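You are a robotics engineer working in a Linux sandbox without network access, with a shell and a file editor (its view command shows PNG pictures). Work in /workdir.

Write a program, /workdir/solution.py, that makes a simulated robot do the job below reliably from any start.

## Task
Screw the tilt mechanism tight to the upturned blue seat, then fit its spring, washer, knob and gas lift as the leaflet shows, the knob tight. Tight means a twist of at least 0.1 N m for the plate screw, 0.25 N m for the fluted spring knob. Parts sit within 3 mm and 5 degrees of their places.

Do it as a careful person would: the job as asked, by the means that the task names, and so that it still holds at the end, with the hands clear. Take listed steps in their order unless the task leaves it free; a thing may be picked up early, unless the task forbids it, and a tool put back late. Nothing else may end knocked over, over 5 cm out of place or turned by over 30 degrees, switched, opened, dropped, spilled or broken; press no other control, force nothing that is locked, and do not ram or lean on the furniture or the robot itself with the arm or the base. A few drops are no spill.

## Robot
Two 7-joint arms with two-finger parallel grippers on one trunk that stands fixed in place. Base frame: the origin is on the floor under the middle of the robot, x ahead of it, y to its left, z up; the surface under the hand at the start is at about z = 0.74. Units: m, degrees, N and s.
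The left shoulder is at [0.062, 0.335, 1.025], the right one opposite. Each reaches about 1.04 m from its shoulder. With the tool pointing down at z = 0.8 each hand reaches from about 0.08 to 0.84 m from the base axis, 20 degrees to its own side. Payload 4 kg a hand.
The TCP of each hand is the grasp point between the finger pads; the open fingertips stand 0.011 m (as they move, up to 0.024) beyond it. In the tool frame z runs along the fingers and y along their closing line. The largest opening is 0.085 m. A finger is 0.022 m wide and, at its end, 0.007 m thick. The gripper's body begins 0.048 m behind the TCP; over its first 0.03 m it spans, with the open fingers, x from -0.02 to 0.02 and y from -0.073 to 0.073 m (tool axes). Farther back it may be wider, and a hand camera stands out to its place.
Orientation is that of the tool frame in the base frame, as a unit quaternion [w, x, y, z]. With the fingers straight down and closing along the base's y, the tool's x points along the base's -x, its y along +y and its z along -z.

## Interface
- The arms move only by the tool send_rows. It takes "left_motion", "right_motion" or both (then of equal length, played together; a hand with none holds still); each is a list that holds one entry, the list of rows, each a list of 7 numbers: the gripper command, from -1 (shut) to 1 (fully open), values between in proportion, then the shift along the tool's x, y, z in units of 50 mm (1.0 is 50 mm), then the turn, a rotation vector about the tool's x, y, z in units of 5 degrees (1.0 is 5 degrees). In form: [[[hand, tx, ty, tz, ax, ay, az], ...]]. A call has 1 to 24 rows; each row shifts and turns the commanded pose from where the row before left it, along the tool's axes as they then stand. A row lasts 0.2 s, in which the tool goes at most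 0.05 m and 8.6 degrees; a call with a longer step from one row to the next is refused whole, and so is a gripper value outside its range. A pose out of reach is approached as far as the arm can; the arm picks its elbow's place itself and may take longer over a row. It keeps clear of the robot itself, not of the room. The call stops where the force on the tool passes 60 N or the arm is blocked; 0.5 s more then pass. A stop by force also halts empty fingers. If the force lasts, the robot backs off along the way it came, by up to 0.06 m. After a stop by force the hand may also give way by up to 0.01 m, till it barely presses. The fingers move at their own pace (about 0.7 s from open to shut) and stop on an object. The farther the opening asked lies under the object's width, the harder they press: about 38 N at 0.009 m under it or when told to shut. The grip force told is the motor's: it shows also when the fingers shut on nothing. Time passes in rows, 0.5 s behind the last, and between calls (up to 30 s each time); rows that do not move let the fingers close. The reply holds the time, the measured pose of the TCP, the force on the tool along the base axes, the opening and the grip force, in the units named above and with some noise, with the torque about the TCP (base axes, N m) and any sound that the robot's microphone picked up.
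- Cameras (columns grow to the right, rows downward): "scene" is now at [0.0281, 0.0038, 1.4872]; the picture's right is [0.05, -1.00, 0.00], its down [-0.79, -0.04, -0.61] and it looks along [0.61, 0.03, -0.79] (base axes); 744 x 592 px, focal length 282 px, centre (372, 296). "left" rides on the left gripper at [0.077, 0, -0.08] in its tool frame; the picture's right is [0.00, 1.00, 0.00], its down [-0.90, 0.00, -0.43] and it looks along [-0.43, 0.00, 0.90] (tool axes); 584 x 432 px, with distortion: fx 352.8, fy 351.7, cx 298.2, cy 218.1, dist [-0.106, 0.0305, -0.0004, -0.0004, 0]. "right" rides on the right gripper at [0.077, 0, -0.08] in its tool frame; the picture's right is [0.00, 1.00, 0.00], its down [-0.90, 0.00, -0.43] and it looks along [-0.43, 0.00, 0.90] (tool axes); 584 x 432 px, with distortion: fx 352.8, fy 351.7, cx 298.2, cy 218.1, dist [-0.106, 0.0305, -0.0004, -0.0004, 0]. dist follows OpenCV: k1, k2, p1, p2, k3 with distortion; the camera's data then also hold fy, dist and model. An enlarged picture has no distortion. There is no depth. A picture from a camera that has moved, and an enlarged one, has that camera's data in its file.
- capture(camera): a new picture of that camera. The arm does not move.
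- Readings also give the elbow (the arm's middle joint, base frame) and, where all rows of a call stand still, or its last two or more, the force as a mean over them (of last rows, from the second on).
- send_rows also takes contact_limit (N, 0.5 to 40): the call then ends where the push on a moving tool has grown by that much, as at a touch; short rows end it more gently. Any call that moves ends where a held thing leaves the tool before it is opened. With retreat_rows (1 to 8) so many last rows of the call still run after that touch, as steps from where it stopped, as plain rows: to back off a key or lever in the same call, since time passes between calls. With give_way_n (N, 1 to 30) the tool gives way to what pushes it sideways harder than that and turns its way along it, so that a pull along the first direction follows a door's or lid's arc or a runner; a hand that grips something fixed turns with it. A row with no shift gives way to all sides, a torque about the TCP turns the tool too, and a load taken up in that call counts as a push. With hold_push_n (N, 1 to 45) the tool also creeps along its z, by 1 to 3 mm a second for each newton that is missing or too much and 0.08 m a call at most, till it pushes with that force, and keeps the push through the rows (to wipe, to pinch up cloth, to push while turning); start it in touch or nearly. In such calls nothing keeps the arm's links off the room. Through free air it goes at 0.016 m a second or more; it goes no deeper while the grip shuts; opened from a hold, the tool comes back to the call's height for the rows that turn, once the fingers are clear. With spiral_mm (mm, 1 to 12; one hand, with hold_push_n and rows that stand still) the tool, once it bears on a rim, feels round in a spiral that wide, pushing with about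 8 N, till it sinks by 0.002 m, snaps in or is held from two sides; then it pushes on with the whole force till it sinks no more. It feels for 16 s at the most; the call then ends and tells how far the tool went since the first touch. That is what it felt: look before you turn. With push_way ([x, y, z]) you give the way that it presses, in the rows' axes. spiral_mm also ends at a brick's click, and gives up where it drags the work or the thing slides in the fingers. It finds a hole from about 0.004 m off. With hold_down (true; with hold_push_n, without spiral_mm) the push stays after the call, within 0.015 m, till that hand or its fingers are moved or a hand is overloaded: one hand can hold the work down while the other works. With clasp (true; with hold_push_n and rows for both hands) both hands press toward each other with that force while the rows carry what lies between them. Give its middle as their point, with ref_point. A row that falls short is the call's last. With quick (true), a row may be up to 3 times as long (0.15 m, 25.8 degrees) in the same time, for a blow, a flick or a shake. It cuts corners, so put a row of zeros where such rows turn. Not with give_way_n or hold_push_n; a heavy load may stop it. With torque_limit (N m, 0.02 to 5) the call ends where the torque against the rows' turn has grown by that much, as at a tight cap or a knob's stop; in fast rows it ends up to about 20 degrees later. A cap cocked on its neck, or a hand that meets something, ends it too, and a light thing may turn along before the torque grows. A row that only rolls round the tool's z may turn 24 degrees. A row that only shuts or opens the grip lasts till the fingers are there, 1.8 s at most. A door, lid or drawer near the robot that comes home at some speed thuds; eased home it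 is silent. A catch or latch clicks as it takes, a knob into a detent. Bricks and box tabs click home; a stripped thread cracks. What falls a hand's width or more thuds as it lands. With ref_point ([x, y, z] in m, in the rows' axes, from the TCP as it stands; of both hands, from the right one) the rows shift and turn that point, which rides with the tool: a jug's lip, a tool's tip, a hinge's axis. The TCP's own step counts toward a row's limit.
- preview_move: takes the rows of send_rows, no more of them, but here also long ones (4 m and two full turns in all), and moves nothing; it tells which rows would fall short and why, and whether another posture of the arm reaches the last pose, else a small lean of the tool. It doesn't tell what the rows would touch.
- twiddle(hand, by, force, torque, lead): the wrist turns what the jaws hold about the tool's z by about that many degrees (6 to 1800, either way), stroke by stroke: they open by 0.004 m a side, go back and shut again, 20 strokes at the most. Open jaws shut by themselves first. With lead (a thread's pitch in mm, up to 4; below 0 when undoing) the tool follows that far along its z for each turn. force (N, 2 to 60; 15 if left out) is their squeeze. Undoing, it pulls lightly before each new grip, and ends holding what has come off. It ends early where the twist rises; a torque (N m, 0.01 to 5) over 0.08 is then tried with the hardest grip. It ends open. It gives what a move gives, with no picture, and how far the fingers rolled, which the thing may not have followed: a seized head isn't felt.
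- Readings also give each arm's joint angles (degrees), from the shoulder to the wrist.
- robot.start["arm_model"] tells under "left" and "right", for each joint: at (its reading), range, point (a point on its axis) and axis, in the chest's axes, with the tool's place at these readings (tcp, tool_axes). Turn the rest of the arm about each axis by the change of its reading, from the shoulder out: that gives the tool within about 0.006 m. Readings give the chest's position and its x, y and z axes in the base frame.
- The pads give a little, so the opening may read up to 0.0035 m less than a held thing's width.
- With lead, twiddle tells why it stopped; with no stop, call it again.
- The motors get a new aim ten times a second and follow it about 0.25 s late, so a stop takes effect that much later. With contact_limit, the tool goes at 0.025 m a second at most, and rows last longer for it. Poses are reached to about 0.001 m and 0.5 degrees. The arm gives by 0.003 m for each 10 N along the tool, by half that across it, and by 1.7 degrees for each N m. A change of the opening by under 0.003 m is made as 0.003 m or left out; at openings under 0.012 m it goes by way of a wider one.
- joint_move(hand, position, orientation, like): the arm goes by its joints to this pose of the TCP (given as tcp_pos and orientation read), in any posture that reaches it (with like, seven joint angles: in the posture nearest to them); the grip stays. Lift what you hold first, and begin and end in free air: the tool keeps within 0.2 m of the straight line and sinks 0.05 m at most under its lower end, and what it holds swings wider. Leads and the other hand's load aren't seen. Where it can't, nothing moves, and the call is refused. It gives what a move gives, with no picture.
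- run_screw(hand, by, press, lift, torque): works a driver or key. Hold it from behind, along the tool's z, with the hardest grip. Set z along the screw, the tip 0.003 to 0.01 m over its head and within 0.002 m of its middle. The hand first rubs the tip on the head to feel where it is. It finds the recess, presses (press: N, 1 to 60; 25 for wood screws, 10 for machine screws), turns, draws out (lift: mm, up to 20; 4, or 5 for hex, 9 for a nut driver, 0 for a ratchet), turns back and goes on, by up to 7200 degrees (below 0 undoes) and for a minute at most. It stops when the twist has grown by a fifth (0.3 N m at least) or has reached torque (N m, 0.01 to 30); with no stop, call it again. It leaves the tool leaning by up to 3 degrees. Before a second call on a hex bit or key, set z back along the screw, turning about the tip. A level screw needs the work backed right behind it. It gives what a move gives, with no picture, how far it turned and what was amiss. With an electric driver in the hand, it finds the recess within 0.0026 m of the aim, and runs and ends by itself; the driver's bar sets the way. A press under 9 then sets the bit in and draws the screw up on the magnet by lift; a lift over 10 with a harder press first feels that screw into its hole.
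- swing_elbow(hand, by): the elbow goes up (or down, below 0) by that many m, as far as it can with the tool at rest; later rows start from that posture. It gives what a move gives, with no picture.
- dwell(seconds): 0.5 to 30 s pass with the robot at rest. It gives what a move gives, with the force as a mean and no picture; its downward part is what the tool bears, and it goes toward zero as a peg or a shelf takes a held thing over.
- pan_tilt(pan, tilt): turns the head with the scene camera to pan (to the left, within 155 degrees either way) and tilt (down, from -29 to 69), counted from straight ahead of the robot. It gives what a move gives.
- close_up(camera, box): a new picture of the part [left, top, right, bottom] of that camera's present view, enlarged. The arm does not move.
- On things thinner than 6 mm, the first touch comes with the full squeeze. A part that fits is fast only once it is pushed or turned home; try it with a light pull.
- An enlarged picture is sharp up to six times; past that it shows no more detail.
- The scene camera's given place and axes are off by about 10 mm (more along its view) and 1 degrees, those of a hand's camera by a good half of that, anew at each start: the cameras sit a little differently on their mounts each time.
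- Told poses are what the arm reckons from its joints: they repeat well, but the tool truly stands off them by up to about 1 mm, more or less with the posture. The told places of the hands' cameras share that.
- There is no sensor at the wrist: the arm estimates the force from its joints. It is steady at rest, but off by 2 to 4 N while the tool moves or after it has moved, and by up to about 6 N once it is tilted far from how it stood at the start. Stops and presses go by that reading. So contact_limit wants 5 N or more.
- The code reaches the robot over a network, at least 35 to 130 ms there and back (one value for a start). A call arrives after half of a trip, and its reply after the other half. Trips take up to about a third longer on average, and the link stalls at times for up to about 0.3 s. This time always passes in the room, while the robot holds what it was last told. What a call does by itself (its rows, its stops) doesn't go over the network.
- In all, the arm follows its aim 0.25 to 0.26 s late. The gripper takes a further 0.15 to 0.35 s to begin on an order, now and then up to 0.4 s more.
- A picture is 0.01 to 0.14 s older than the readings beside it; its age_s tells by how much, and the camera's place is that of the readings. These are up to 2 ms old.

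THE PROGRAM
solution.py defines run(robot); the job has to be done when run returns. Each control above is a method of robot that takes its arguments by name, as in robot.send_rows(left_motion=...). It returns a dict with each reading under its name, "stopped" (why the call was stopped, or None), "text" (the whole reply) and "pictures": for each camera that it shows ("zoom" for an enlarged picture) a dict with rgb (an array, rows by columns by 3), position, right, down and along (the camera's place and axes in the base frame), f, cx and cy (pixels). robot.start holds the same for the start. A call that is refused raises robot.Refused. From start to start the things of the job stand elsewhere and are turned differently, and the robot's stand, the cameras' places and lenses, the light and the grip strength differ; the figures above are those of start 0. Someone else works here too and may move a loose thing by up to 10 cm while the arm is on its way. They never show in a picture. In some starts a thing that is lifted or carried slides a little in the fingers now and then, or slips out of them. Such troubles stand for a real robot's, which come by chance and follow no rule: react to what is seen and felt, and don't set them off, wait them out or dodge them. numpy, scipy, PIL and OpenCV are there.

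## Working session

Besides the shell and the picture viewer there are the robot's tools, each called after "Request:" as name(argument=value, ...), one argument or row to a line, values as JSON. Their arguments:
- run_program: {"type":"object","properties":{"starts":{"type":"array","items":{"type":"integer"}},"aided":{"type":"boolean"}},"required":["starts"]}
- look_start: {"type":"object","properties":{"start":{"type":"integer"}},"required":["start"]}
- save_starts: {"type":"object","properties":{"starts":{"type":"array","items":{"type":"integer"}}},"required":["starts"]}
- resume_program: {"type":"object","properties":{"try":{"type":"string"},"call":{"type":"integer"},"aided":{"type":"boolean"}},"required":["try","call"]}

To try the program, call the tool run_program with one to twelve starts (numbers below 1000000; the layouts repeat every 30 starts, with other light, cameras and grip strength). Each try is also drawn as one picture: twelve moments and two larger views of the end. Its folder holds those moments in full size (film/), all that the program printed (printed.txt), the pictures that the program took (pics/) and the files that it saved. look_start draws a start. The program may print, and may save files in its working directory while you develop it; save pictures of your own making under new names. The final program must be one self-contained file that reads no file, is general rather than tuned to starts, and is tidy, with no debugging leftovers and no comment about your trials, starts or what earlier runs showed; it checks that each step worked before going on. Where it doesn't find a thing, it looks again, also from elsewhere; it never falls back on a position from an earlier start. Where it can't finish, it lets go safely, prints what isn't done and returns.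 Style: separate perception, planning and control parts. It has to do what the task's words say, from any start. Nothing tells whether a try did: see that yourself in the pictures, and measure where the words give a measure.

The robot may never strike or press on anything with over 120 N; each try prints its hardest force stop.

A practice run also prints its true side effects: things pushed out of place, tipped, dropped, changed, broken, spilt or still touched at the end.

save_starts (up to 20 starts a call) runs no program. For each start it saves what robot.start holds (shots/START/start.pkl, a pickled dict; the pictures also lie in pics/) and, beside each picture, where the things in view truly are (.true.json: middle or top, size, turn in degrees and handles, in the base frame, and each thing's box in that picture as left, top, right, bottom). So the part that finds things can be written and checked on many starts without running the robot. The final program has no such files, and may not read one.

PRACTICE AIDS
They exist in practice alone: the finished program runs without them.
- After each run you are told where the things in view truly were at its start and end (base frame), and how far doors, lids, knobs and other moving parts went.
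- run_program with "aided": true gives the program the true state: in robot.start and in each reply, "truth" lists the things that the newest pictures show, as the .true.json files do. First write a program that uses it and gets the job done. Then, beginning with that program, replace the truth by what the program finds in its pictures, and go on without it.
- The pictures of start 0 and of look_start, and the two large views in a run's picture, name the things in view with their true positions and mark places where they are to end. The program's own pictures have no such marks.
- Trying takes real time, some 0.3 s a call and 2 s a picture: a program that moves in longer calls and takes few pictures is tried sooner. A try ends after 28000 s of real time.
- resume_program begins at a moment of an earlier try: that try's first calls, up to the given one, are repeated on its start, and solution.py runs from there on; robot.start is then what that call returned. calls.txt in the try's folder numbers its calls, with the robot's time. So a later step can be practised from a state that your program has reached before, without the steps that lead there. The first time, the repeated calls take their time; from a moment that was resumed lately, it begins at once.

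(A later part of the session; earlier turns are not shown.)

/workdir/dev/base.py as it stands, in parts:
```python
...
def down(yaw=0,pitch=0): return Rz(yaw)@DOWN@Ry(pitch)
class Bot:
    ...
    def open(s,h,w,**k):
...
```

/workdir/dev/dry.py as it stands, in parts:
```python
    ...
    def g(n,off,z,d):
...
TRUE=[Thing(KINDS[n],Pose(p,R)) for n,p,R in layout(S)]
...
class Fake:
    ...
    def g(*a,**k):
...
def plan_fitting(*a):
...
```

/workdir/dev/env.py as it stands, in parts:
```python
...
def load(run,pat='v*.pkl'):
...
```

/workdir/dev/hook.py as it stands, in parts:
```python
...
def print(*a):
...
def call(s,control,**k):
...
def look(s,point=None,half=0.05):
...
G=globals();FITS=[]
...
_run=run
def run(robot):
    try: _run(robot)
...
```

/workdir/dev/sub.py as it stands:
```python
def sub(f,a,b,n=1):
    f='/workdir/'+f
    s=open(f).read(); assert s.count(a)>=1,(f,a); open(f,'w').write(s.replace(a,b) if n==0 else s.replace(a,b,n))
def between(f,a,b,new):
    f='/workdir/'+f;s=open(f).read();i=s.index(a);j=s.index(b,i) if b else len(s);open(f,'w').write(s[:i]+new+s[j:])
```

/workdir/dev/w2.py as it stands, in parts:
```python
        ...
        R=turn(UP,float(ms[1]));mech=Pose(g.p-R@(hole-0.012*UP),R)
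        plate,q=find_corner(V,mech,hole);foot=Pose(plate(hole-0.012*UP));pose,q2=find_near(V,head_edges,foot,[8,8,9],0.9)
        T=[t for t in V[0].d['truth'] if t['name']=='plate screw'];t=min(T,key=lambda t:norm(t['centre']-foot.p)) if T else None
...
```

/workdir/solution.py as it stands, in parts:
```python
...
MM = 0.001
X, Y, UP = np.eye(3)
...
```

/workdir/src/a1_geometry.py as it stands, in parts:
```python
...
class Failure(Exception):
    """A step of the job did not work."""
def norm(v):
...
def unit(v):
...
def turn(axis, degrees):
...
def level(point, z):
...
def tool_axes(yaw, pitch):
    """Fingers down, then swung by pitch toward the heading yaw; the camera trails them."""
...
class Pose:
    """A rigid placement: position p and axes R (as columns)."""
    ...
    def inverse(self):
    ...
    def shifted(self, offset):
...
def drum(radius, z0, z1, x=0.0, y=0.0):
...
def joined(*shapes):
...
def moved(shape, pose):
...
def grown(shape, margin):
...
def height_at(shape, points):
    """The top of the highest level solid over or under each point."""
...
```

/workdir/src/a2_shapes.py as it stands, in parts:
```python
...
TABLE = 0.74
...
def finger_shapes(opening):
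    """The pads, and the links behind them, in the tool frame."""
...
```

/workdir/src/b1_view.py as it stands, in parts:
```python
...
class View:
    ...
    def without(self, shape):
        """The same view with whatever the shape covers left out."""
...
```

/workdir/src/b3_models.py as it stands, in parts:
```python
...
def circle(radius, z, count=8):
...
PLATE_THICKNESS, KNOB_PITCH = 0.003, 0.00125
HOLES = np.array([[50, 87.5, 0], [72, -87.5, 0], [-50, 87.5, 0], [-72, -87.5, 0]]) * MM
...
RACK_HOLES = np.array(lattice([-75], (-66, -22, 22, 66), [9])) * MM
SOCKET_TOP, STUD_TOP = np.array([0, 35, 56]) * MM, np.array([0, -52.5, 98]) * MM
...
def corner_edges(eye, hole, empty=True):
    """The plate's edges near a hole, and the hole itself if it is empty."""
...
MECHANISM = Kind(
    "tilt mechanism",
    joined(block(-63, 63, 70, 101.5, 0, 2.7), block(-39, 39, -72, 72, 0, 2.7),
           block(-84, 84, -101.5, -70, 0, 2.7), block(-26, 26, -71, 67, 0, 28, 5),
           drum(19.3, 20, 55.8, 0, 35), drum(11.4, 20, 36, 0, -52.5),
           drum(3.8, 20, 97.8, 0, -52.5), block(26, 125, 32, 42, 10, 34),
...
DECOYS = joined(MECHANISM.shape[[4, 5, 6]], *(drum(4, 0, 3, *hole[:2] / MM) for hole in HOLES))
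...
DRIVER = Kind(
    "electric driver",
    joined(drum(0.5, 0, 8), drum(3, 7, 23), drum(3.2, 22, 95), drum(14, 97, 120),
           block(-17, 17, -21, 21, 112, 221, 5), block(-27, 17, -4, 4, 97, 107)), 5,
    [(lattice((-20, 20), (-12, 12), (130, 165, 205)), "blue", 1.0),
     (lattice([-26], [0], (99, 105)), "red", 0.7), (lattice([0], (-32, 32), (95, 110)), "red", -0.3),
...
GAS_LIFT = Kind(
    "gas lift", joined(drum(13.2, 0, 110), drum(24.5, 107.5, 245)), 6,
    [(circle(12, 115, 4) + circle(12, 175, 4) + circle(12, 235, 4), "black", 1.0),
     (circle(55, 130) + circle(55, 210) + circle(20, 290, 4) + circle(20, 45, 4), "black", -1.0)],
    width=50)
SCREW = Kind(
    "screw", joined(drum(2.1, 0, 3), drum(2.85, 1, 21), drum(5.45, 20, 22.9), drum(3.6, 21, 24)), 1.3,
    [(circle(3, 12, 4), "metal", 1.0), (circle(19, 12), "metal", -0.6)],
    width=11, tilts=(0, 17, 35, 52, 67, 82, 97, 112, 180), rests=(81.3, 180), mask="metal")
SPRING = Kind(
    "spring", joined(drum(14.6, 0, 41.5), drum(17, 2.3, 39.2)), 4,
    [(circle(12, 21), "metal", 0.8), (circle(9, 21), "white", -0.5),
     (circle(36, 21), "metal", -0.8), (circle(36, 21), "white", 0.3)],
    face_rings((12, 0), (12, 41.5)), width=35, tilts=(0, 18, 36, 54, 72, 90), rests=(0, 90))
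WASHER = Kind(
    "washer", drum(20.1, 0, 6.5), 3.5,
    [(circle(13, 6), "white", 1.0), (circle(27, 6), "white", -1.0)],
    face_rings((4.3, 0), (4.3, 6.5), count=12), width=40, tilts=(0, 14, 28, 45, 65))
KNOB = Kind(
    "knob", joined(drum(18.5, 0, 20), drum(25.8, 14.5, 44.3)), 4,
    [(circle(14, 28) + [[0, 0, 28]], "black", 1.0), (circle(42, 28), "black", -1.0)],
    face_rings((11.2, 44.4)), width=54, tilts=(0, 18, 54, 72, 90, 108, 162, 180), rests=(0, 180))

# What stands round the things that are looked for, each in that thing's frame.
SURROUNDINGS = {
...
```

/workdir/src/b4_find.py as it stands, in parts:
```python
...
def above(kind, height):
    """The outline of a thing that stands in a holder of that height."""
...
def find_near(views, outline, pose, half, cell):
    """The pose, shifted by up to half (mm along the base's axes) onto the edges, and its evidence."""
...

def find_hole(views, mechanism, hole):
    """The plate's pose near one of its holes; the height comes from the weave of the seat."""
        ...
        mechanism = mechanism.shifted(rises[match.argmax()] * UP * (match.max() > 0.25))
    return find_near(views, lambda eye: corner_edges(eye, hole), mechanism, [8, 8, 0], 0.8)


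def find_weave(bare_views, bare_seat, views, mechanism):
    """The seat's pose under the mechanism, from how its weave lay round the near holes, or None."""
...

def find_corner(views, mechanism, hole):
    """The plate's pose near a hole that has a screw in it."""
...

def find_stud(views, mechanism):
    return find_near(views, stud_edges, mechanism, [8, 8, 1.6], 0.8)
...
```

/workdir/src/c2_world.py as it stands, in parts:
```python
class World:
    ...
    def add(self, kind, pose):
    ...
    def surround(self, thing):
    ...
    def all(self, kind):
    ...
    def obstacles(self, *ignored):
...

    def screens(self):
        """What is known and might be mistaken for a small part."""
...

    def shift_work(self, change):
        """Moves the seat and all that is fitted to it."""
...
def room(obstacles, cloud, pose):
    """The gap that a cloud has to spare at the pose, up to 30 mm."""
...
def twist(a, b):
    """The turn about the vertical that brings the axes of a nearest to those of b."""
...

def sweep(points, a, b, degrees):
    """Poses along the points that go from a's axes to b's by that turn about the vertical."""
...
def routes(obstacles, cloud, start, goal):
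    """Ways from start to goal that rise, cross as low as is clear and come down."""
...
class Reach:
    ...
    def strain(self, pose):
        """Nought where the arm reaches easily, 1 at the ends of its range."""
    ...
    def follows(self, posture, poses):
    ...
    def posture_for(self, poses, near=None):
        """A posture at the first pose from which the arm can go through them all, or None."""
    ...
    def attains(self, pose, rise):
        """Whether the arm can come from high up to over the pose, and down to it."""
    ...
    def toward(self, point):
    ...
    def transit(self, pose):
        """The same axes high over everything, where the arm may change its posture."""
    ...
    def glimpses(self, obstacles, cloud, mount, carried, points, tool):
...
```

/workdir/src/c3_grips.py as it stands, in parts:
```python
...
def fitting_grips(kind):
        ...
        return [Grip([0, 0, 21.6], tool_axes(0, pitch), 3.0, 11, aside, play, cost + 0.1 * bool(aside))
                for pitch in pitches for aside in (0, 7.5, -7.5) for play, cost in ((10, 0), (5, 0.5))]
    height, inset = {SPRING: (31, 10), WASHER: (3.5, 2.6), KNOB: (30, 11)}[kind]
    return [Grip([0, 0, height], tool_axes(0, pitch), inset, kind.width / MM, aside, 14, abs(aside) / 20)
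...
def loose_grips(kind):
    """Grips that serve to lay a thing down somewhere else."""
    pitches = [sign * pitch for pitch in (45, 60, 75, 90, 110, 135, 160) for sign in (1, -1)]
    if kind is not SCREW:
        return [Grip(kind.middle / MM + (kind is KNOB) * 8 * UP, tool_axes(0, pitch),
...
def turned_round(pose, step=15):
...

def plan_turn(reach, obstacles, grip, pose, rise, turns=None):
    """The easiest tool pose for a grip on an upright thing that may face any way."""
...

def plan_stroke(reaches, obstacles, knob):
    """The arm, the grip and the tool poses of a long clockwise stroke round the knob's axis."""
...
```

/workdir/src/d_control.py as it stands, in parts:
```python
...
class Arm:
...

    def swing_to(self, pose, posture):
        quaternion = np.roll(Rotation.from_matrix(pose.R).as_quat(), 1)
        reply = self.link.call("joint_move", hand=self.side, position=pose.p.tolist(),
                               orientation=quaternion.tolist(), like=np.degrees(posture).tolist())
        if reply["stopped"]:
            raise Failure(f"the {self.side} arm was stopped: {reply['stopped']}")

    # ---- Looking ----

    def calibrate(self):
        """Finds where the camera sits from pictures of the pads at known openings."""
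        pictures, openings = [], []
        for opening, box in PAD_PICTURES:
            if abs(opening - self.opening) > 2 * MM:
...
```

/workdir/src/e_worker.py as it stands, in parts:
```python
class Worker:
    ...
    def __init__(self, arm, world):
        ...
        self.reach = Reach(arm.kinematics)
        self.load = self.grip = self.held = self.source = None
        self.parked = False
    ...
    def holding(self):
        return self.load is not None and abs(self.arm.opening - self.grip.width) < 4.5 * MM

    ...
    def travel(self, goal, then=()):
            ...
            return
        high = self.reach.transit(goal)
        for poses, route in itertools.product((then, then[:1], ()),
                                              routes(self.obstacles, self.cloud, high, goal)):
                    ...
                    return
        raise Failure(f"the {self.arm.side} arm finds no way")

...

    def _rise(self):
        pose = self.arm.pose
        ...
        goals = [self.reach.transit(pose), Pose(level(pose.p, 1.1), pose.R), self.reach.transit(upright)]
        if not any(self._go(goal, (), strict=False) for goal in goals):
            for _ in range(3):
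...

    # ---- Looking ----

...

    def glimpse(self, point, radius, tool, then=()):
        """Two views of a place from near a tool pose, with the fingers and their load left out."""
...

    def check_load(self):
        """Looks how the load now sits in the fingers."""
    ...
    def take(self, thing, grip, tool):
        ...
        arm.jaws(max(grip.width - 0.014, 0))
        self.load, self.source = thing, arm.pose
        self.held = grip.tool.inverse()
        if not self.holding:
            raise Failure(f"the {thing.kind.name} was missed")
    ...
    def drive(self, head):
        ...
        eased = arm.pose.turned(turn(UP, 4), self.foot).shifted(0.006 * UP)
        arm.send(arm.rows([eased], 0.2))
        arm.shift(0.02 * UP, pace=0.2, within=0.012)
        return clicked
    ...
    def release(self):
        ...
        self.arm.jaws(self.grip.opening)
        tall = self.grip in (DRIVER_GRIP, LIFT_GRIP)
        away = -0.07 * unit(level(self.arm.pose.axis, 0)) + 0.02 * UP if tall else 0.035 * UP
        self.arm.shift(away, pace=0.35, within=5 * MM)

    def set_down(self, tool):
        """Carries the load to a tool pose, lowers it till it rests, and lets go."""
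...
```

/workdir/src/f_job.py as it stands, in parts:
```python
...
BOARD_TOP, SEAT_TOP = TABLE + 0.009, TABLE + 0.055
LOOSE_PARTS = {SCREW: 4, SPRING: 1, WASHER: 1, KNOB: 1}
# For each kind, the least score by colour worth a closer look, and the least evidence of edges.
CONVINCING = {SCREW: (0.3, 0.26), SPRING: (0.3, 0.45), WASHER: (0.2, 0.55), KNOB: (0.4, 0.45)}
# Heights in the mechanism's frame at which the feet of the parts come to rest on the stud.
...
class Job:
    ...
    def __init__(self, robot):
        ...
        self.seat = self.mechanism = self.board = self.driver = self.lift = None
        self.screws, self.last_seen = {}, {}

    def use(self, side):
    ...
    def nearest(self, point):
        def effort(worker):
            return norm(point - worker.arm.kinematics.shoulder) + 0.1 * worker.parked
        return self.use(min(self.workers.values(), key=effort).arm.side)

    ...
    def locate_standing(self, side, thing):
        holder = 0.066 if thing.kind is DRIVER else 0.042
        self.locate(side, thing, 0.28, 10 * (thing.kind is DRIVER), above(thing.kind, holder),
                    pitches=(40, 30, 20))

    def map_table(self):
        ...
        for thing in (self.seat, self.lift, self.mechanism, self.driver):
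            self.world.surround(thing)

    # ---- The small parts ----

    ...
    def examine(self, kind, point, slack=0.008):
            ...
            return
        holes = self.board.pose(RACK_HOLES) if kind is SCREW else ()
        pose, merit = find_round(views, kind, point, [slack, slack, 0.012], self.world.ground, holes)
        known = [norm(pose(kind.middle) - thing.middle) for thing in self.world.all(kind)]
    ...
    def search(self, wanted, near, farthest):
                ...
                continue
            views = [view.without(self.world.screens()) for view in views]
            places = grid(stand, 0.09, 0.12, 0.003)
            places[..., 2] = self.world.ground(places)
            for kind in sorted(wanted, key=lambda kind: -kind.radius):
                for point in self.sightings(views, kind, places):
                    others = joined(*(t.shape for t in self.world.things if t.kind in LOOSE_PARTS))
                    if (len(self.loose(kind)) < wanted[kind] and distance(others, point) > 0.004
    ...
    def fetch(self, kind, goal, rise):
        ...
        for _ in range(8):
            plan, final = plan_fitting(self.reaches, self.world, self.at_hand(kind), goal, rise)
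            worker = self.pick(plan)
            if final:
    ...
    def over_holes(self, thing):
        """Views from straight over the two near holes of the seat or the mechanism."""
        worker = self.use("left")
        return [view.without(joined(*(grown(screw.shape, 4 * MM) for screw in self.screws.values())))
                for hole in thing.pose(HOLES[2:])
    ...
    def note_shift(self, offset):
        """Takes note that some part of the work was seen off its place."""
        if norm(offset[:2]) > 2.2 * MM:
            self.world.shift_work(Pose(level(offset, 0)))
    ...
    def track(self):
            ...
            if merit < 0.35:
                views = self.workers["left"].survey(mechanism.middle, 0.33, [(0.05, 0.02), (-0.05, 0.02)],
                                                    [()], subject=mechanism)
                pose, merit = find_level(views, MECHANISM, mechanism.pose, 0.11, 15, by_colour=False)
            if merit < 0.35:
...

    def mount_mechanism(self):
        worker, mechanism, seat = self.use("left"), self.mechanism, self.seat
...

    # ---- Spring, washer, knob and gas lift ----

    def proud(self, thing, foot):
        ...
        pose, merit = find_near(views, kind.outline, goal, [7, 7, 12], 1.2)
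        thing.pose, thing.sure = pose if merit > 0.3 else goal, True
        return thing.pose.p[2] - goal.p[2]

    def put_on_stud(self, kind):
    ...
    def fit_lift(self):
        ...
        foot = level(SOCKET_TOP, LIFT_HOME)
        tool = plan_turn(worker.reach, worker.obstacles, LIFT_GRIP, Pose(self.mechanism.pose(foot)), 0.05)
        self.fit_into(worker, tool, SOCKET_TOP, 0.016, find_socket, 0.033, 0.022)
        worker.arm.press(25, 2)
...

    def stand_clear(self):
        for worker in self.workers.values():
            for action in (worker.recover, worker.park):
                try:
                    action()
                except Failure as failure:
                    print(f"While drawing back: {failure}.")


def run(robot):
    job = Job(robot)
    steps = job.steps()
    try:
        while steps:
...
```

```bash
cd /workdir && cat > /tmp/e2.py <<'E'
exec(open('/workdir/dev/sub.py').read())
between('src/b4_find.py','def find_corner(','def find_stud(','')
sub('src/b4_find.py','def find_hole(views, mechanism, hole):','def find_hole(views, mechanism, hole, empty=True):')
sub('src/b4_find.py','''    return find_near(views, lambda eye: corner_edges(eye, hole), mechanism, [8, 8, 0], 0.8)
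''','''    if not empty:
        views = [view.without(moved(drum(7.5, 3, 14), Pose(mechanism(hole)))) for view in views]
    return find_near(views, lambda eye: corner_edges(eye, hole, empty), mechanism, [8, 8, 0], 0.8)
''')
E
python3 /tmp/e2.py; sed -i 's/find_corner(V,mech,hole)/find_hole(V,mech,hole,False)/' dev/w2.py; python3 dev/w2.py | cut -c1-110 | grep -v "^0 1[5-8]"; python3 dev/d2.py; python3 - <<'E'
import pickle,numpy as np
R=pickle.load(open('/workdir/dev/screws.pkl','rb'))
T=[];F=[]
for c,p,Rm,q,t,pt in R:
    e=np.linalg.norm(p+Rm[:,2]*0.012-t['centre']) if t else 9
    (T if e<0.004 else F).append((round(q,2),c[0][9:],c[2],round(e*1e3,1)))
print(len(T),sorted(T)[:8]);print(len(F),sorted(F)[-8:])
E
```

```text
0 78 3 r place_scre plate [-0.8 -1.7 -1.4] 0.90 head [-0.   0.3 -0. ] 0.77 (795, 0)
0 114 0 r place_scre plate [-1.   0.8 -1.8] 0.74 head [  2.9  -8.6 -10.5] 0.53 (802, 37)
0 126 1 r place_scre plate [ 1.6  0.1 -0.6] 0.76 head [3.6 4.2 1.6] 0.78 (797, 3)
0 141 2 r place_scre plate [ 0.7  1.2 -0.5] 0.88 head [ 1.4  1.  -0.1] 0.76 (795, 0)
13 105 3 r place_scre plate [1.  0.8 0.6] 0.74 head [-7.9 -7.2 -8.3] 0.25 (800, 90)
13 134 3 r place_scre plate [-1.3  1.5  0.6] 0.81 head [ -7.5  -7.5 -10. ] 0.19 (801, 77)
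20 47 3 r place_scre plate [ 1.2  0.1 -0.4] 0.91 head [ 0.3 -0.2 -0. ] 0.77 (795, 0)
20 57 0 r place_scre plate [ 2.5  1.5 -0.1] 0.74 head [-1.9 -0.9 -0. ] 0.75 (795, 0)
20 74 1 r place_scre plate [ 3.3 -0.1 -0.1] 0.78 head [-1.7  0.   0.1] 0.80 (795, 0)
20 87 2 r place_scre plate [ 0.2  0.8 -0.3] 0.89 head [ 0.4 -0.2  0. ] 0.78 (795, 0)
20 92 0 r glimpse plate [0.2 0.7 0.7] 0.51 head [-0.3 -0.1  0.6] 0.77 (795, 0)
20 95 0 r glimpse plate [0.6 2.3 0.3] 0.60 head [ 0.4 -1.7 -4.8] 0.73 (790, 0)
20 98 0 r glimpse plate [ 1.5  2.4 -0. ] 0.54 head [-1.2 -1.9 -3.5] 0.73 (790, 0)
20 101 0 r glimpse plate [-1.   0.9  1.7] 0.78 head [ 0.3 -0.4 -4.8] 0.74 (790, 0)
20 103 3 r glimpse plate [1.2 0.6 0.9] 0.81 head [ 0.1 -0.4  0.2] 0.76 (795, 0)
20 106 3 r glimpse plate [1.1 0.7 0.7] 0.81 head [ 0.8 -0.3 -5.2] 0.74 (790, 0)
20 108 1 r glimpse plate [1.3 0.7 0.1] 0.77 head [ 0.8 -0.1  0.1] 0.78 (795, 0)
20 113 1 r glimpse plate [1.2 0.1 0.1] 0.74 head [ 0.5 -0.1 -4.7] 0.75 (790, 0)
20 115 2 r glimpse plate [0.9 1.6 0.3] 0.72 head [-0.2 -1.7  0.5] 0.74 (795, 0)
20 118 2 r glimpse plate [0.2 1.8 1.1] 0.69 head [-0.  -1.7 -2.1] 0.72 (793, 0)
20 121 2 r glimpse plate [ 1.5  1.5 -0.8] 0.72 head [-1.1 -1.6 -3.3] 0.71 (790, 0)
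20 126 2 r glimpse plate [0.7 1.5 0.4] 0.71 head [-0.3 -1.7 -4.4] 0.70 (790, 0)
20 129 2 r glimpse plate [ 1.   1.6 -0. ] 0.75 head [ 0.  -1.7 -4.7] 0.70 (790, 0)
22 73 3 r place_scre plate [1.1 0.2 0.1] 0.91 head [-0.3  0.  -0. ] 0.76 (795, 0)
22 79 0 l place_scre plate [ 1.3  1.8 -0.8] 0.65 head [-1.2 -1.4 -0.3] 0.75 (795, 0)
22 85 1 r place_scre plate [2.4 0.3 1. ] 0.80 head [-1.1 -0.3 -0.1] 0.78 (795, 0)
22 99 2 l place_scre plate [0.1 0.8 0.3] 0.89 head [ 0.1 -0.4 -0.1] 0.75 (795, 0)
25 65 3 r place_scre plate [-0.2 -0.9  1.1] 0.88 head [ 0.4 -0.3  0. ] 0.78 (795, 0)
25 75 0 l place_scre plate [ 1.9 -0.1  1. ] 0.79 head [-1.9  0.1 -0.1] 0.78 (795, 0)
25 96 1 r place_scre plate [ 1.9 -0.9  0.2] 0.77 head [ 5.7  8.  -9.3] 0.37 (801, 76)
25 105 1 l place_scre plate [2.5 0.  0.4] 0.76 head [-1.4  0.3 -0.1] 0.76 (795, 0)
25 127 2 l place_scre plate [-0.5 -1.3  0.9] 0.85 head [1.  1.  0.1] 0.77 (795, 0)
25 132 0 r glimpse plate [-0.2 -1.2  0.4] 0.64 head [0.4 0.6 0.3] 0.77 (795, 0)
25 135 0 r glimpse plate [-0.1 -1.6  0.6] 0.81 head [ 0.2  1.1 -4.7] 0.74 (790, 0)
25 137 3 r glimpse plate [ 1.3 -1.9 -0.4] 0.80 head [-0.3  1.   0.8] 0.75 (795, 0)
25 140 3 r glimpse plate [ 0.3 -2.   0.5] 0.78 head [-0.   1.  -4.5] 0.76 (790, 0)
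25 142 1 r glimpse plate [-0.2 -1.6  0.5] 0.62 head [0.8 1.  0.2] 0.76 (795, 0)
25 145 1 r glimpse plate [ 0.1 -1.6  0.3] 0.61 head [ 0.4  1.1 -4.6] 0.74 (790, 0)
25 147 2 r glimpse plate [ 0.1 -1.4  0.3] 0.73 head [ 1.3  0.9 -0.3] 0.72 (795, 0)
25 150 2 r glimpse plate [ 1.7 -1.5  0.6] 0.72 head [-1.6  0.7 -4.7] 0.71 (790, 0)
3 87 3 r place_scre plate [-0.   0.4 -0.3] 0.87 head [ 0.5 -0.7 -0.2] 0.76 (795, 0)
3 93 0 l place_scre plate [-1.8  1.1 -1.9] 0.78 head [-0.3 -0.5  0.3] 0.73 (795, 0)
9 88 3 r place_scre plate [0.  0.1 0.2] 0.85 head [ 0.4 -0.3 -0. ] 0.77 (795, 0)
9 98 0 l place_scre plate [ 1.7  2.6 -0.9] 0.73 head [-1.9 -2.1  0.2] 0.78 (795, 0)
9 108 1 r place_scre plate [1.7 0.3 0.9] 0.87 head [-1.3  0.  -0.1] 0.79 (795, 0)
56 [(np.float64(0.26), '25', 45, np.float64(1.2)), (np.float64(0.29), '22', 88, np.float64(1.4)), (np.float64(0.3), '25', 116, np.float64(1.4)), (np.float64(0.31), '25', 39, np.float64(0.8)), (np.float64(0.32), '25', 120, np.float64(1.0)), (np.float64(0.35), '25', 78, np.float64(0.5)), (np.float64(0.35), '28', 83, np.float64(1.2)), (np.float64(0.36), '25', 68, np.float64(0.3))]
42 [(np.float64(0.02), '13', 57, np.float64(50.0)), (np.float64(0.04), '13', 84, np.float64(30.3)), (np.float64(0.04), '3', 98, np.float64(96.1)), (np.float64(0.05), '3', 48, np.float64(68.6)), (np.float64(0.05), '9', 75, np.float64(52.2)), (np.float64(0.14), '9', 111, np.float64(136.2)), (np.float64(0.18), '0', 46, np.float64(120.2)), (np.float64(0.21), '9', 69, np.float64(128.4))]
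```

```bash
cd /workdir && grep -h -A1 "near proud" runs/03[0-3]_start*/out.txt | grep -v "^--" | paste - - | cut -c1-150; cat dev/dry_stubs.py; sed -n 120,140p dev/dry.py
```

```text
846  near proud v136-137 [1.6 0.4 1.9] q 0.57	846 inspect spring [1.9] err [0.5 0.9 1.7] tilt 0/0
887  near proud v142-143 [0.6 -0.4 0.1] q 0.67	887 inspect washer [0.1] err [1.7 1.4 -0.2] tilt 0/0
949  near proud v150-151 [1.0 -0.4 0.8] q 0.55	949 inspect knob [0.8] err [0.8 0.8 -0.6] tilt 0/0
1065  near proud v152-153 [1.7 -0.0 -0.2] q 0.58	1065 inspect knob [-0.2] err [1.5 1.2 -1.1] tilt 0/0
1057  near proud v157-158 [0.0 -1.3 1.6] q 0.57	1057 inspect spring [1.6] err [0.3 1.1 1.4] tilt 0/0
1152  near proud v170-171 [-0.8 1.0 1.1] q 0.71	1152 inspect washer [1.1] err [0.2 0.1 0.8] tilt 0/0
1209  near proud v178-179 [-1.2 -1.7 1.2] q 0.57	1209 inspect knob [1.2] err [-0.3 -0.3 -0.1] tilt 0/0
1325  near proud v180-181 [-0.9 -1.2 0.6] q 0.61	1325 inspect knob [0.6] err [0.0 0.2 -0.2] tilt 0/0
Arm.calibrate=lambda s:True
def _round(V,k,m,*a):
    t=nearest_true(k,m);return Pose(t.pose.p,t.pose.R),0.8*(norm(t.middle-m)<.02)
def _likely(V,k,places,rot,count=1,apart=3):
    c=places.mean((0,1));h=np.ptp(places.reshape(-1,3),axis=0)/2
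    return [(Pose(t.middle-k.middle,t.pose.R) if k in LOOSE_PARTS and 0 else Pose(t.middle-k.middle) if k in LOOSE_PARTS else Pose(t.pose.p,t.pose.R),0.9) for t in TRUE if t.kind is k and (k not in LOOSE_PARTS or (np.abs(t.middle-c)[:2]<=h[:2]).all())]
def _near(V,o,p,*a):
    if o is head_edges:
        t=nearest_true(SCREW,p.p);return Pose(level(t.pose.p,.778 if getattr(t,'tight',0) else .783)),0.7*(norm(t.pose.p-p.p)<.01)
    return p,0.7
stub('find_level',lambda V,k,g,*a,**kw:(nearest_true(k,g.p).pose.shifted(0),0.8));stub('find_round',_round);stub('likely_poses',_likely)
stub('find_near',_near);stub('find_held',lambda v,k,p,pv:(p,0.6))
stub('find_flat',lambda V,g,o,*a:(nearest_true(SEAT if o is insert_edges else MECHANISM,g.p).pose.shifted(0),0.8))
_tr=Worker.travel
def _travel(s,goal,then=()):
    try: return _tr(s,goal,then)
    except Failure as e:
        if VERB:
            f=sys._getframe(1);builtins.print('   travel failed in',f.f_code.co_name,f.f_back.f_code.co_name,e,'from',s.arm.pose.p,s.arm.pose.axis,np.degrees(s.arm.posture).round(),'to',goal.p,goal.axis,'strain',[round(s.reach.strain(p),2) for p in [s.arm.pose,goal,*then]][:6],'room',round(room(s.obstacles,s.cloud,s.arm.pose),4),round(room(s.obstacles,s.cloud,goal),4))
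        if '-x' in sys.argv: sys.exit()
        raise
Worker.travel=_travel
    r=_pf(*a)
    if VERB: print('  plan',r[0].side,r[0].thing.kind.name,round(r[0].thing.pose.tilt),r[1],round(r[0].cost,1),'w',round(r[0].grip.width*1000))
    return r
if '-p' in sys.argv:
    import cProfile,pstats;cProfile.run('run(robot)','/tmp/prof');pstats.Stats('/tmp/prof').sort_stats('cumtime').print_stats(32)
else: run(robot)
print('END pics',robot.pics,'joint moves',robot.jm)
```

```bash
cd /workdir && cat > /tmp/e3.py <<'E'
exec(open('/workdir/dev/sub.py').read())
# ---- planning
sub('src/c2_world.py','def sweep(','''def straightened(tool):
    """The same tool pose with the fingers straight down."""
    return Pose(tool.p, tool_axes(twist(Pose(R=tool_axes(0, 0)), tool), 0))


def sweep(''')
between('src/c2_world.py','    def screens(self):','    def shift_work','''    def screens(self, decoys=True):
        """What is known and might be mistaken for a small part."""
        parts = [moved(DECOYS, thing.pose) for thing in self.all(MECHANISM) if decoys]
        parts += [thing.shape for thing in self.things if (thing.sure or thing.fitted)
                  and (thing.kind in LOOSE_PARTS or decoys and thing.kind in HOLDERS)]
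        return grown(joined(*parts), 1.5 * MM if decoys else 0.5 * MM)

''')
sub('src/b3_models.py','# What stands round the things','''# How many there are of each small part, and how deep the tall things stand in their holders.
LOOSE_PARTS = {SCREW: 4, SPRING: 1, WASHER: 1, KNOB: 1}
HOLDERS = {DRIVER: 0.064, GAS_LIFT: 0.040}
# What stands round the things''')
sub('src/f_job.py','LOOSE_PARTS = {SCREW: 4, SPRING: 1, WASHER: 1, KNOB: 1}\n','')
sub('src/c3_grips.py','''                for pitch in pitches for aside in (0, 7.5, -7.5) for play, cost in ((10, 0), (5, 0.5))]
    height''','''                for pitch in pitches if pitch >= -15
                for aside in (0, 7.5, -7.5) for play, cost in ((10, 0), (5, 0.5))]
    height''')
sub('src/c3_grips.py','''    pitches = [sign * pitch for pitch in (45, 60, 75, 90, 110, 135, 160) for sign in (1, -1)]
    if kind is not SCREW:''','''    pitches = [sign * pitch for pitch in (45, 60, 75, 90, 110, 135, 160) for sign in (1, -1)]
    if kind is not SCREW:''')
between('src/c3_grips.py','def plan_turn(','def plan_stroke','''def plan_turn(reach, obstacles, grip, poses, rise, wishes=()):
    """The easiest tool pose for a grip on a thing at any of the poses that meets most wishes."""
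    best = None
    for _, tool in hand_poses(reach, obstacles, grip, poses, 14):
        if reach.attains(tool, rise):
            met = [bool(wish(tool)) for wish in wishes]
            if all(met):
                return tool
            if best is None or met > best[0]:
                best = met, tool
    if best is None:
        raise Failure("the place is out of reach")
    return best[1]


''')
# ---- control
between('src/d_control.py','    def swing_to(','    # ---- Looking','''    def swing_to(self, pose, posture):
        """Changes the arm's posture; tells whether the robot found a way to do so."""
        quaternion = np.roll(Rotation.from_matrix(pose.R).as_quat(), 1)
        try:
            reply = self.link.call("joint_move", hand=self.side, position=pose.p.tolist(),
                                   orientation=quaternion.tolist(), like=np.degrees(posture).tolist())
        except Failure:
            return False
        if reply["stopped"]:
            raise Failure(f"the {self.side} arm was stopped: {reply['stopped']}")
        return True

''')
f='src/e_worker.py'
sub(f,'self.load = self.grip = self.held = self.source = None','self.load = self.grip = self.held = self.source = self.home = None')
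sub(f,'return self.load is not None and abs(self.arm.opening - self.grip.width) < 4.5 * MM','''return (self.load is not None
                and abs(self.arm.opening - self.grip.width) < 4.2 * MM + 0.08 * self.grip.width)''')
between(f,'        high = self.reach.transit(goal)\n','        raise Failure(f"the {self.arm.side} arm finds no way")','''        for poses, upright in itertools.product((then, then[:1], ()), (False, True)):
            high = self.reach.transit(straightened(goal) if upright else goal)
            postures = (self.reach.posture_for([high, *route, *poses], self.arm.posture)
                        for route in routes(self.obstacles, self.cloud, high, goal))
            posture = next((posture for posture in postures if posture is not None), None)
            if posture is not None:
                self._rise(upright)
                if self.arm.swing_to(high, posture) and self._go(goal, (), strict=False):
                    return
''')
between(f,'    def _rise(self):','        if not any(self._go','''    def _rise(self, upright):
        pose = self.arm.pose
        goals = [self.reach.transit(pose), Pose(level(pose.p, 1.1), pose.R),
                 self.reach.transit(straightened(pose))]
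        if upright and self._go(goals[-1], (), strict=False) or pose.p[2] > 1.09:
            return
''')
between(f,'    def glimpse(self','    def check_load','''    def _glimpses(self, point, radius, tool):
        carried = joined(*finger_shapes(self.arm.opening), self._burden)
        points = point + np.array(circle(radius, 1.5 * MM, 6))
        return self.reach.glimpses(self.obstacles, self.cloud, self.arm.mount, carried, points, tool)

    @property
    def _burden(self):
        return moved(grown(self.load.kind.shape, MM), self.held)

    def glimpse(self, point, radius, tool, then=()):
        """Two views of a place from near a tool pose, with the fingers and their load left out."""
        poses = self._glimpses(point, radius, tool)
        self.travel([*poses, tool][0], [*poses[1:], tool, *then])
        views = self._shoot(poses, [(point, radius + 0.022)])
        return [view.without(moved(self._burden, pose)) for view, pose in zip(views, poses)]

    def side_for(self, foot, mouth, radius):
        """The tool pose that has the load's foot at a place, from a side that shows the mouth."""
        rise = (mouth[2] + 0.016 - foot[2]) * UP

        def direct(tool):
            return any(self.reach.follows(self.arm.posture, [self.arm.pose, *route, tool])
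                       for route in routes(self.obstacles, self.cloud, self.arm.pose, tool.shifted(rise)))

        return plan_turn(self.reach, self.obstacles, self.grip, turned_round(Pose(foot)), rise[2] + 0.012,
                         [lambda tool: self._glimpses(mouth, radius, tool.shifted(rise)), direct])

''')
sub(f,'''        self.load, self.source = thing, arm.pose
        self.held = grip.tool.inverse()
''','''        self.load, self.source, self.home = thing, arm.pose, (tool @ grip.tool.inverse()).p
        self.held = Pose(arm.pose.inverse()(tool.p) * [1, 0, 1]) @ grip.tool.inverse()
''')
sub(f,'''        arm.send(arm.rows([eased], 0.2))
''','''        clicked |= "click" in arm.send(arm.rows([eased], 0.2))["text"]
''')
sub(f,'        tall = self.grip in (DRIVER_GRIP, LIFT_GRIP)\n','        tall = self.grip in (DRIVER_GRIP, LIFT_GRIP)\n')
between(f,'    def set_down(self',None,'''    def set_down(self, tool, marks=None):
        """Carries the load to a tool pose, lowers it till it rests, and lets go.

        With marks, points of the load, it is lifted and lowered till they are in their places.
        """
        goal = tool @ self.held
        self.travel(tool.shifted(0.012 * UP), [tool])
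        for rise in [0.012] if marks is None else [0.004] * 8:
            self.arm.move(tool.shifted(rise * UP), pace=0.3, within=0.4 * MM)
            self.lower(goal.p[2] - 0.003, 1.5 * rise)
            if marks is not None:
                misses = ((self.arm.pose @ self.held)(marks) - goal(marks)) * [1, 1, 0]
                if norm(misses).max() < 0.5 * MM:
                    break
                tool = tool.shifted(-0.5 * misses.mean(0))
        self.release()

    def put_back(self):
        """Returns the driver or the gas lift to its holder."""
        kind, depth = self.load.kind, HOLDERS[self.load.kind]
        self.travel(self.source.shifted((depth + 0.021) * UP), [self.source])
        self.check_load()
        if not self.insert(self.home + depth * UP, depth + 0.003, depth - 0.009, self.HOPS):
            raise Failure(f"the {kind.name} does not go back into its holder")
        self.release()

    def let_go(self):
        """Lowers whatever is held till it rests, and draws the hand off."""
        if self.holding:
            self.lower(TABLE, 0.025)
        if self.load or self.grip and room(self.world.obstacles(), self.cloud, self.arm.pose) < 0.01:
            self.release()

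    def recover(self):
        """After a mishap: a tall thing stays in the hand, any other goes back where it lay."""
        try:
            if self.holding:
                self.arm.shift(0.02 * UP, pace=0.3, within=5 * MM)
            if self.holding and self.load.kind not in HOLDERS:
                self.set_down(self.source)
        except Failure as failure:
            print(f"While drawing back: {failure}.")
        if not (self.holding and self.load.kind in HOLDERS):
            self.let_go()
''')
# ---- job
f='src/f_job.py'
sub(f,'SCREW: (0.3, 0.26)','SCREW: (0.3, 0.23)')
sub(f,'''        self.screws, self.last_seen = {}, {}
''','''        self.tray = self.bare_seat = None
        self.screws, self.tight, self.last_seen = {}, set(), {}
''')
sub(f,'''            return norm(point - worker.arm.kinematics.shoulder) + 0.1 * worker.parked
''','''            return norm(point - worker.arm.kinematics.shoulder) + 0.1 * worker.parked + worker.holding
''')
sub(f,'''        holder = 0.066 if thing.kind is DRIVER else 0.042
        self.locate(side, thing, 0.28, 10 * (thing.kind is DRIVER), above(thing.kind, holder),
                    pitches=(40, 30, 20))
''','''        self.locate(side, thing, 0.28, 10 * (thing.kind is DRIVER),
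                    above(thing.kind, HOLDERS[thing.kind] + 0.002), pitches=(40, 30, 20))
''')
sub(f,'''            self.world.surround(thing)
''','''            self.world.surround(thing)
        self.tray = self.mechanism.pose
''')
sub(f,'''        holes = self.board.pose(RACK_HOLES) if kind is SCREW else ()
''','''        views = [view.without(self.world.screens(decoys=False)) for view in views]
        holes = self.board.pose(RACK_HOLES) if kind is SCREW else ()
''')
sub(f,'''            views = [view.without(self.world.screens()) for view in views]
            places''','''            places''')
sub(f,'''                for point in self.sightings(views, kind, places):
''','''                views = [view.without(self.world.screens()) for view in views]
                for point in self.sightings(views, kind, places):
''')
sub(f,'''            plan, final = plan_fitting(self.reaches, self.world, self.at_hand(kind), goal, rise)
''','''            things = self.at_hand(kind)
            in_the_way = [thing for thing in things if norm(thing.middle - goal.p) < 0.035]
            plan, final = plan_fitting(self.reaches, self.world, in_the_way or things, goal, rise)
''')
sub(f,'''        worker = self.use("left")
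        return [view.without(joined''','''        worker = self.use("right" if self.workers["left"].load is self.lift else "left")
        return [view.without(joined''')
sub(f,'> 2.2 * MM:','> 3.5 * MM:')
sub(f,'''                views = self.workers["left"].survey(mechanism.middle, 0.33, [(0.05, 0.02), (-0.05, 0.02)],
                                                    [()], subject=mechanism)
''','''                views = self.nearest(mechanism.middle).survey(
                    mechanism.middle, 0.33, [(0.05, 0.02), (-0.05, 0.02)], [()], subject=mechanism)
''')
between(f,'    def mount_mechanism','    # ---- Spring, washer','''    def carry_mechanism(self, goal):
        worker, mechanism = self.use("left"), self.mechanism
        grip = min(MECHANISM_GRIPS, key=lambda g: g.cost + worker.reach.strain(self.seat.pose @ g.tool))
        take, leave = mechanism.pose @ grip.tool, goal @ grip.tool
        worker.travel(take.shifted(0.09 * UP), [take, leave.shifted(0.03 * UP), leave])
        _, merit = find_near([worker.arm.look()], MECHANISM.outline, mechanism.pose, [4, 4, 0], 1.2)
        if merit < 0.3:
            mechanism.sure = False
            raise Failure("the tilt mechanism is not where it was")
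        worker.take(mechanism, grip, take)
        worker.arm.shift(0.012 * UP, pace=0.15, within=5 * MM)
        worker.set_down(goal @ worker.held.inverse(), HOLES)
        mechanism.pose = Pose(level(mechanism.pose.p, goal.p[2]), turn(UP, mechanism.pose.yaw))

    def seat_under(self, views):
        """Finds the seat with the mechanism on it; tells whether that could be done."""
        pose = self.bare_seat and find_weave(*self.bare_seat, views, self.mechanism.pose)
        self.seat.pose, self.seat.sure = pose or self.seat.pose, bool(pose)
        return self.seat.sure

    def mount_mechanism(self):
        """Sets the mechanism on the seat, again and again till its holes lie over the seat's."""
        mechanism, seat, aim = self.mechanism, self.seat, Pose()
        if not mechanism.sure:
            mechanism.pose = Pose(level(mechanism.pose.p, max(BOARD_TOP, height_at(
                seat.shape, mechanism.pose.p))), turn(UP, mechanism.pose.yaw))
            self.locate("left", mechanism, 0.33, 40)
        for tolerance in (0.7, 0.7, 0.8, 0.9, 1.0, 1.1, 1.2, 1.3, 1.3):
            on_seat = mechanism.pose.p[2] > SEAT_TOP - 0.01
            if not on_seat:
                if not seat.sure:
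                    self.locate("left", seat, 0.35, 10)
                self.bare_seat = self.measure(seat, insert_edges), seat.pose
            views = self.measure(mechanism, plate_edges, all_hole_edges)
            if on_seat and not self.seat_under(views):
                self.carry_mechanism(self.tray)
                continue
            miss = seat.pose.inverse() @ mechanism.pose
            worst = norm(miss(HOLES) - HOLES).max()
            if worst < tolerance * MM:
                mechanism.fitted = seat.fitted = True
                return
            if worst < 3 * MM:
                aim = aim @ Pose().toward(miss.inverse(), 0.5)
            self.carry_mechanism(seat.pose @ aim)
        raise Failure("the mechanism's holes do not meet the seat's")

    # ---- The screws ----

    def over_screw(self, index):
        head = self.mechanism.pose(HOLES[index] + 0.008 * UP)
        return self.nearest(head).survey(head, 0.15, [(0.035, 0), (-0.035, 0)], [(head, 0.027)],
                                         subject=self.screws[index])

    def screw_height(self, views, index):
        """How high the tip of the screw in a hole is over the seat; None if it is not seen in it."""
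        plate, merit = find_hole(views, self.mechanism.pose, HOLES[index], empty=False)
        if merit < 0.35:
            plate = self.mechanism.pose
        self.note_shift(plate.p - self.mechanism.pose.p)
        foot = Pose(plate(HOLES[index] + SCREW_LOOSE * UP))
        pose, merit = find_near(views, head_edges, foot, [8, 8, 9], 0.9)
        if merit < 0.55 or norm((pose.p - foot.p)[:2]) > 3.3 * MM:
            return None
        self.screws[index].pose = pose
        return pose.p[2] - plate.p[2]

    def screw_stands(self, index):
        """Whether the screw stands in its hole; one that does not is a loose part again."""
        screw = self.screws[index]
        for _ in range(2):
            self.track()
            height = self.screw_height(self.over_screw(index), index)
            screw.fitted = height is not None and height < SCREW_LOOSE + 0.006
            if screw.fitted or self.mechanism.sure:
                break
        if not screw.fitted:
            self.screws.pop(index).sure = False
        return screw.fitted

    def place_screw(self, index):
        self.track()
        hole = HOLES[index]
        worker, plan = self.fetch(SCREW, Pose(self.mechanism.pose(hole - 0.004 * UP)), 0.022)
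        bore = level(self.mechanism.pose.inverse()(self.seat.pose(hole)), PLATE_THICKNESS)
        self.fit_into(worker, plan.leave, bore, 0.005, functools.partial(find_hole, hole=hole),
                      0.0085, 0.0055)
        worker.release()
        self.screws[index] = plan.thing
        if not self.screw_stands(index):
            raise Failure("the screw does not stand in its hole")

    def take_standing(self, side, thing, grip, turns):
        """Has an arm hold the driver or the gas lift, drawn out of its holder from the side."""
        worker = self.use(side)
        if worker.holding:
            return worker
        self.locate_standing(side, thing)
        poses = [thing.pose @ Pose(R=turn(UP, a)) for a in turns]
        tool = plan_turn(worker.reach, self.world.obstacles(thing), grip, poses, 0.08)
        worker.spread(grip.opening)
        worker.travel(tool.shifted(-0.07 * unit(level(tool.axis, 0))), [tool, tool.shifted(0.1 * UP)])
        outline = above(thing.kind, 0.066)
        _, merit = find_near([worker.arm.look()], outline, thing.pose, [5, 5, 0.5], 1.5)
        if merit < 0.3:
            raise Failure(f"the {thing.kind.name} is not where it was")
        worker.take(thing, grip, tool)
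        worker.arm.shift(0.08 * UP, pace=0.25, within=5 * MM)
        return worker

    def drive_screw(self, index):
        screw, clicked = self.screws[index], False
        for hop in [0 * UP] * 3 + Worker.HOPS[1:7]:
            self.track()
            worker = self.take_standing("right", self.driver, DRIVER_GRIP, [0])
            head = screw.pose(SCREW.length * UP)
            tool = worker.side_for(head, head, 0.008)
            hover = tool.shifted(0.016 * UP)
            height = self.screw_height(worker.glimpse(head, 0.008, hover, [tool]), index)
            if height is None:
                if not self.screw_stands(index):
                    return
                height = screw.pose.p[2] - self.mechanism.pose.p[2]
                self.use("right").travel(hover, [tool])
            if clicked and height < SCREW_TIGHT + 2.2 * MM:
                return self.tight.add(index)
            worker.check_load()
            clicked = worker.drive(screw.pose(SCREW.length * UP) + 0.7 * hop)
        raise Failure("the driver does not tighten the screw")

    def return_driver(self):
        if self.workers["right"].holding:
            self.use("right").put_back()

    def fasten_mechanism(self):
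        for _ in range(3):
            for index in (3, 0, 1, 2):
                if index not in self.screws:
                    self.insist(self.place_screw, index, times=8)
            for index in (0, 3, 1, 2):
                if index not in self.tight:
                    self.insist(self.drive_screw, index, times=3)
            self.insist(self.return_driver, times=3)
            if len(self.tight) == len(HOLES):
                return
        raise Failure("the screws do not stay in their holes")

''')
sub(f,'''        thing.pose, thing.sure = pose if merit > 0.3 else goal, True
        return thing.pose.p[2] - goal.p[2]
''','''        thing.sure = merit > 0.35
        thing.pose = pose if thing.sure else goal
        return pose.p[2] - goal.p[2] if thing.sure else np.inf
''')
sub(f,'''        tool = plan_turn(worker.reach, worker.obstacles, LIFT_GRIP, Pose(self.mechanism.pose(foot)), 0.05)
''','''        tool = worker.side_for(self.mechanism.pose(foot), self.mechanism.pose(SOCKET_TOP), 0.016)
''')
between(f,'    def stand_clear','def run(','''    def stand_clear(self):
        for worker in self.workers.values():
            actions = [worker.recover, worker.let_go, worker.park]
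            if worker.holding and worker.load.kind in HOLDERS:
                actions.insert(1, worker.put_back)
            for action in actions:
                try:
                    action()
                except Failure as failure:
                    print(f"While drawing back: {failure}.")


''')
E
python3 /tmp/e3.py && cat >> dev/dry_stubs.py <<'E'
G['find_weave']=lambda *a:TRUE[0].pose.shifted(0)
_gl=Worker.glimpse
def _glimpse(s,*a):
    r=_gl(*a)
    if not r: builtins.print(S,'no glimpse for',s.load.kind.name)
    return r
Worker.glimpse=_glimpse
E
./build.sh dev/hook.py && time python3 dev/dry.py 22 -v 2>&1 | tail -30
```

```text
2604 solution.py
22 Done: finding the parts. [t=55 n=46 cpu=2]
22 Done: putting the mechanism on the seat. [t=106 n=92 cpu=3]
22 Done: finding the small parts. [t=146 n=158 cpu=4]
22   plan right screw 0 True 0.2 w 11 [t=146 n=158 cpu=6]
Traceback (most recent call last):
  File "/workdir/dev/dry.py", line 125, in <module>
    else: run(robot)
          ~~~^^^^^^^
  File "/workdir/src/f_job.py", line 505, in run
    steps[0][1]()
    ~~~~~~~~~~~^^
  File "/workdir/src/f_job.py", line 418, in fasten_mechanism
    self.insist(self.place_screw, index, times=8)
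    ~~~~~~~~~~~^^^^^^^^^^^^^^^^^^^^^^^^^^^^^^^^^^
  File "/workdir/src/f_job.py", line 43, in insist
    return step(*arguments)
  File "/workdir/src/f_job.py", line 365, in place_screw
    self.fit_into(worker, plan.leave, bore, 0.005, functools.partial(find_hole, hole=hole),
    ~~~~~~~~~~~~~^^^^^^^^^^^^^^^^^^^^^^^^^^^^^^^^^^^^^^^^^^^^^^^^^^^^^^^^^^^^^^^^^^^^^^^^^^
  File "/workdir/src/f_job.py", line 224, in fit_into
    views = worker.glimpse(mechanism(mouth), radius, hover, [mechanism @ tool])
  File "<string>", line 26, in _glimpse
  File "/workdir/src/e_worker.py", line 119, in glimpse
    poses = self._glimpses(point, radius, tool)
            ^^^^^^^^^^^^^^
AttributeError: 'numpy.ndarray' object has no attribute '_glimpses'
real	0m7.423s
user	0m7.084s
sys	0m0.176s
```

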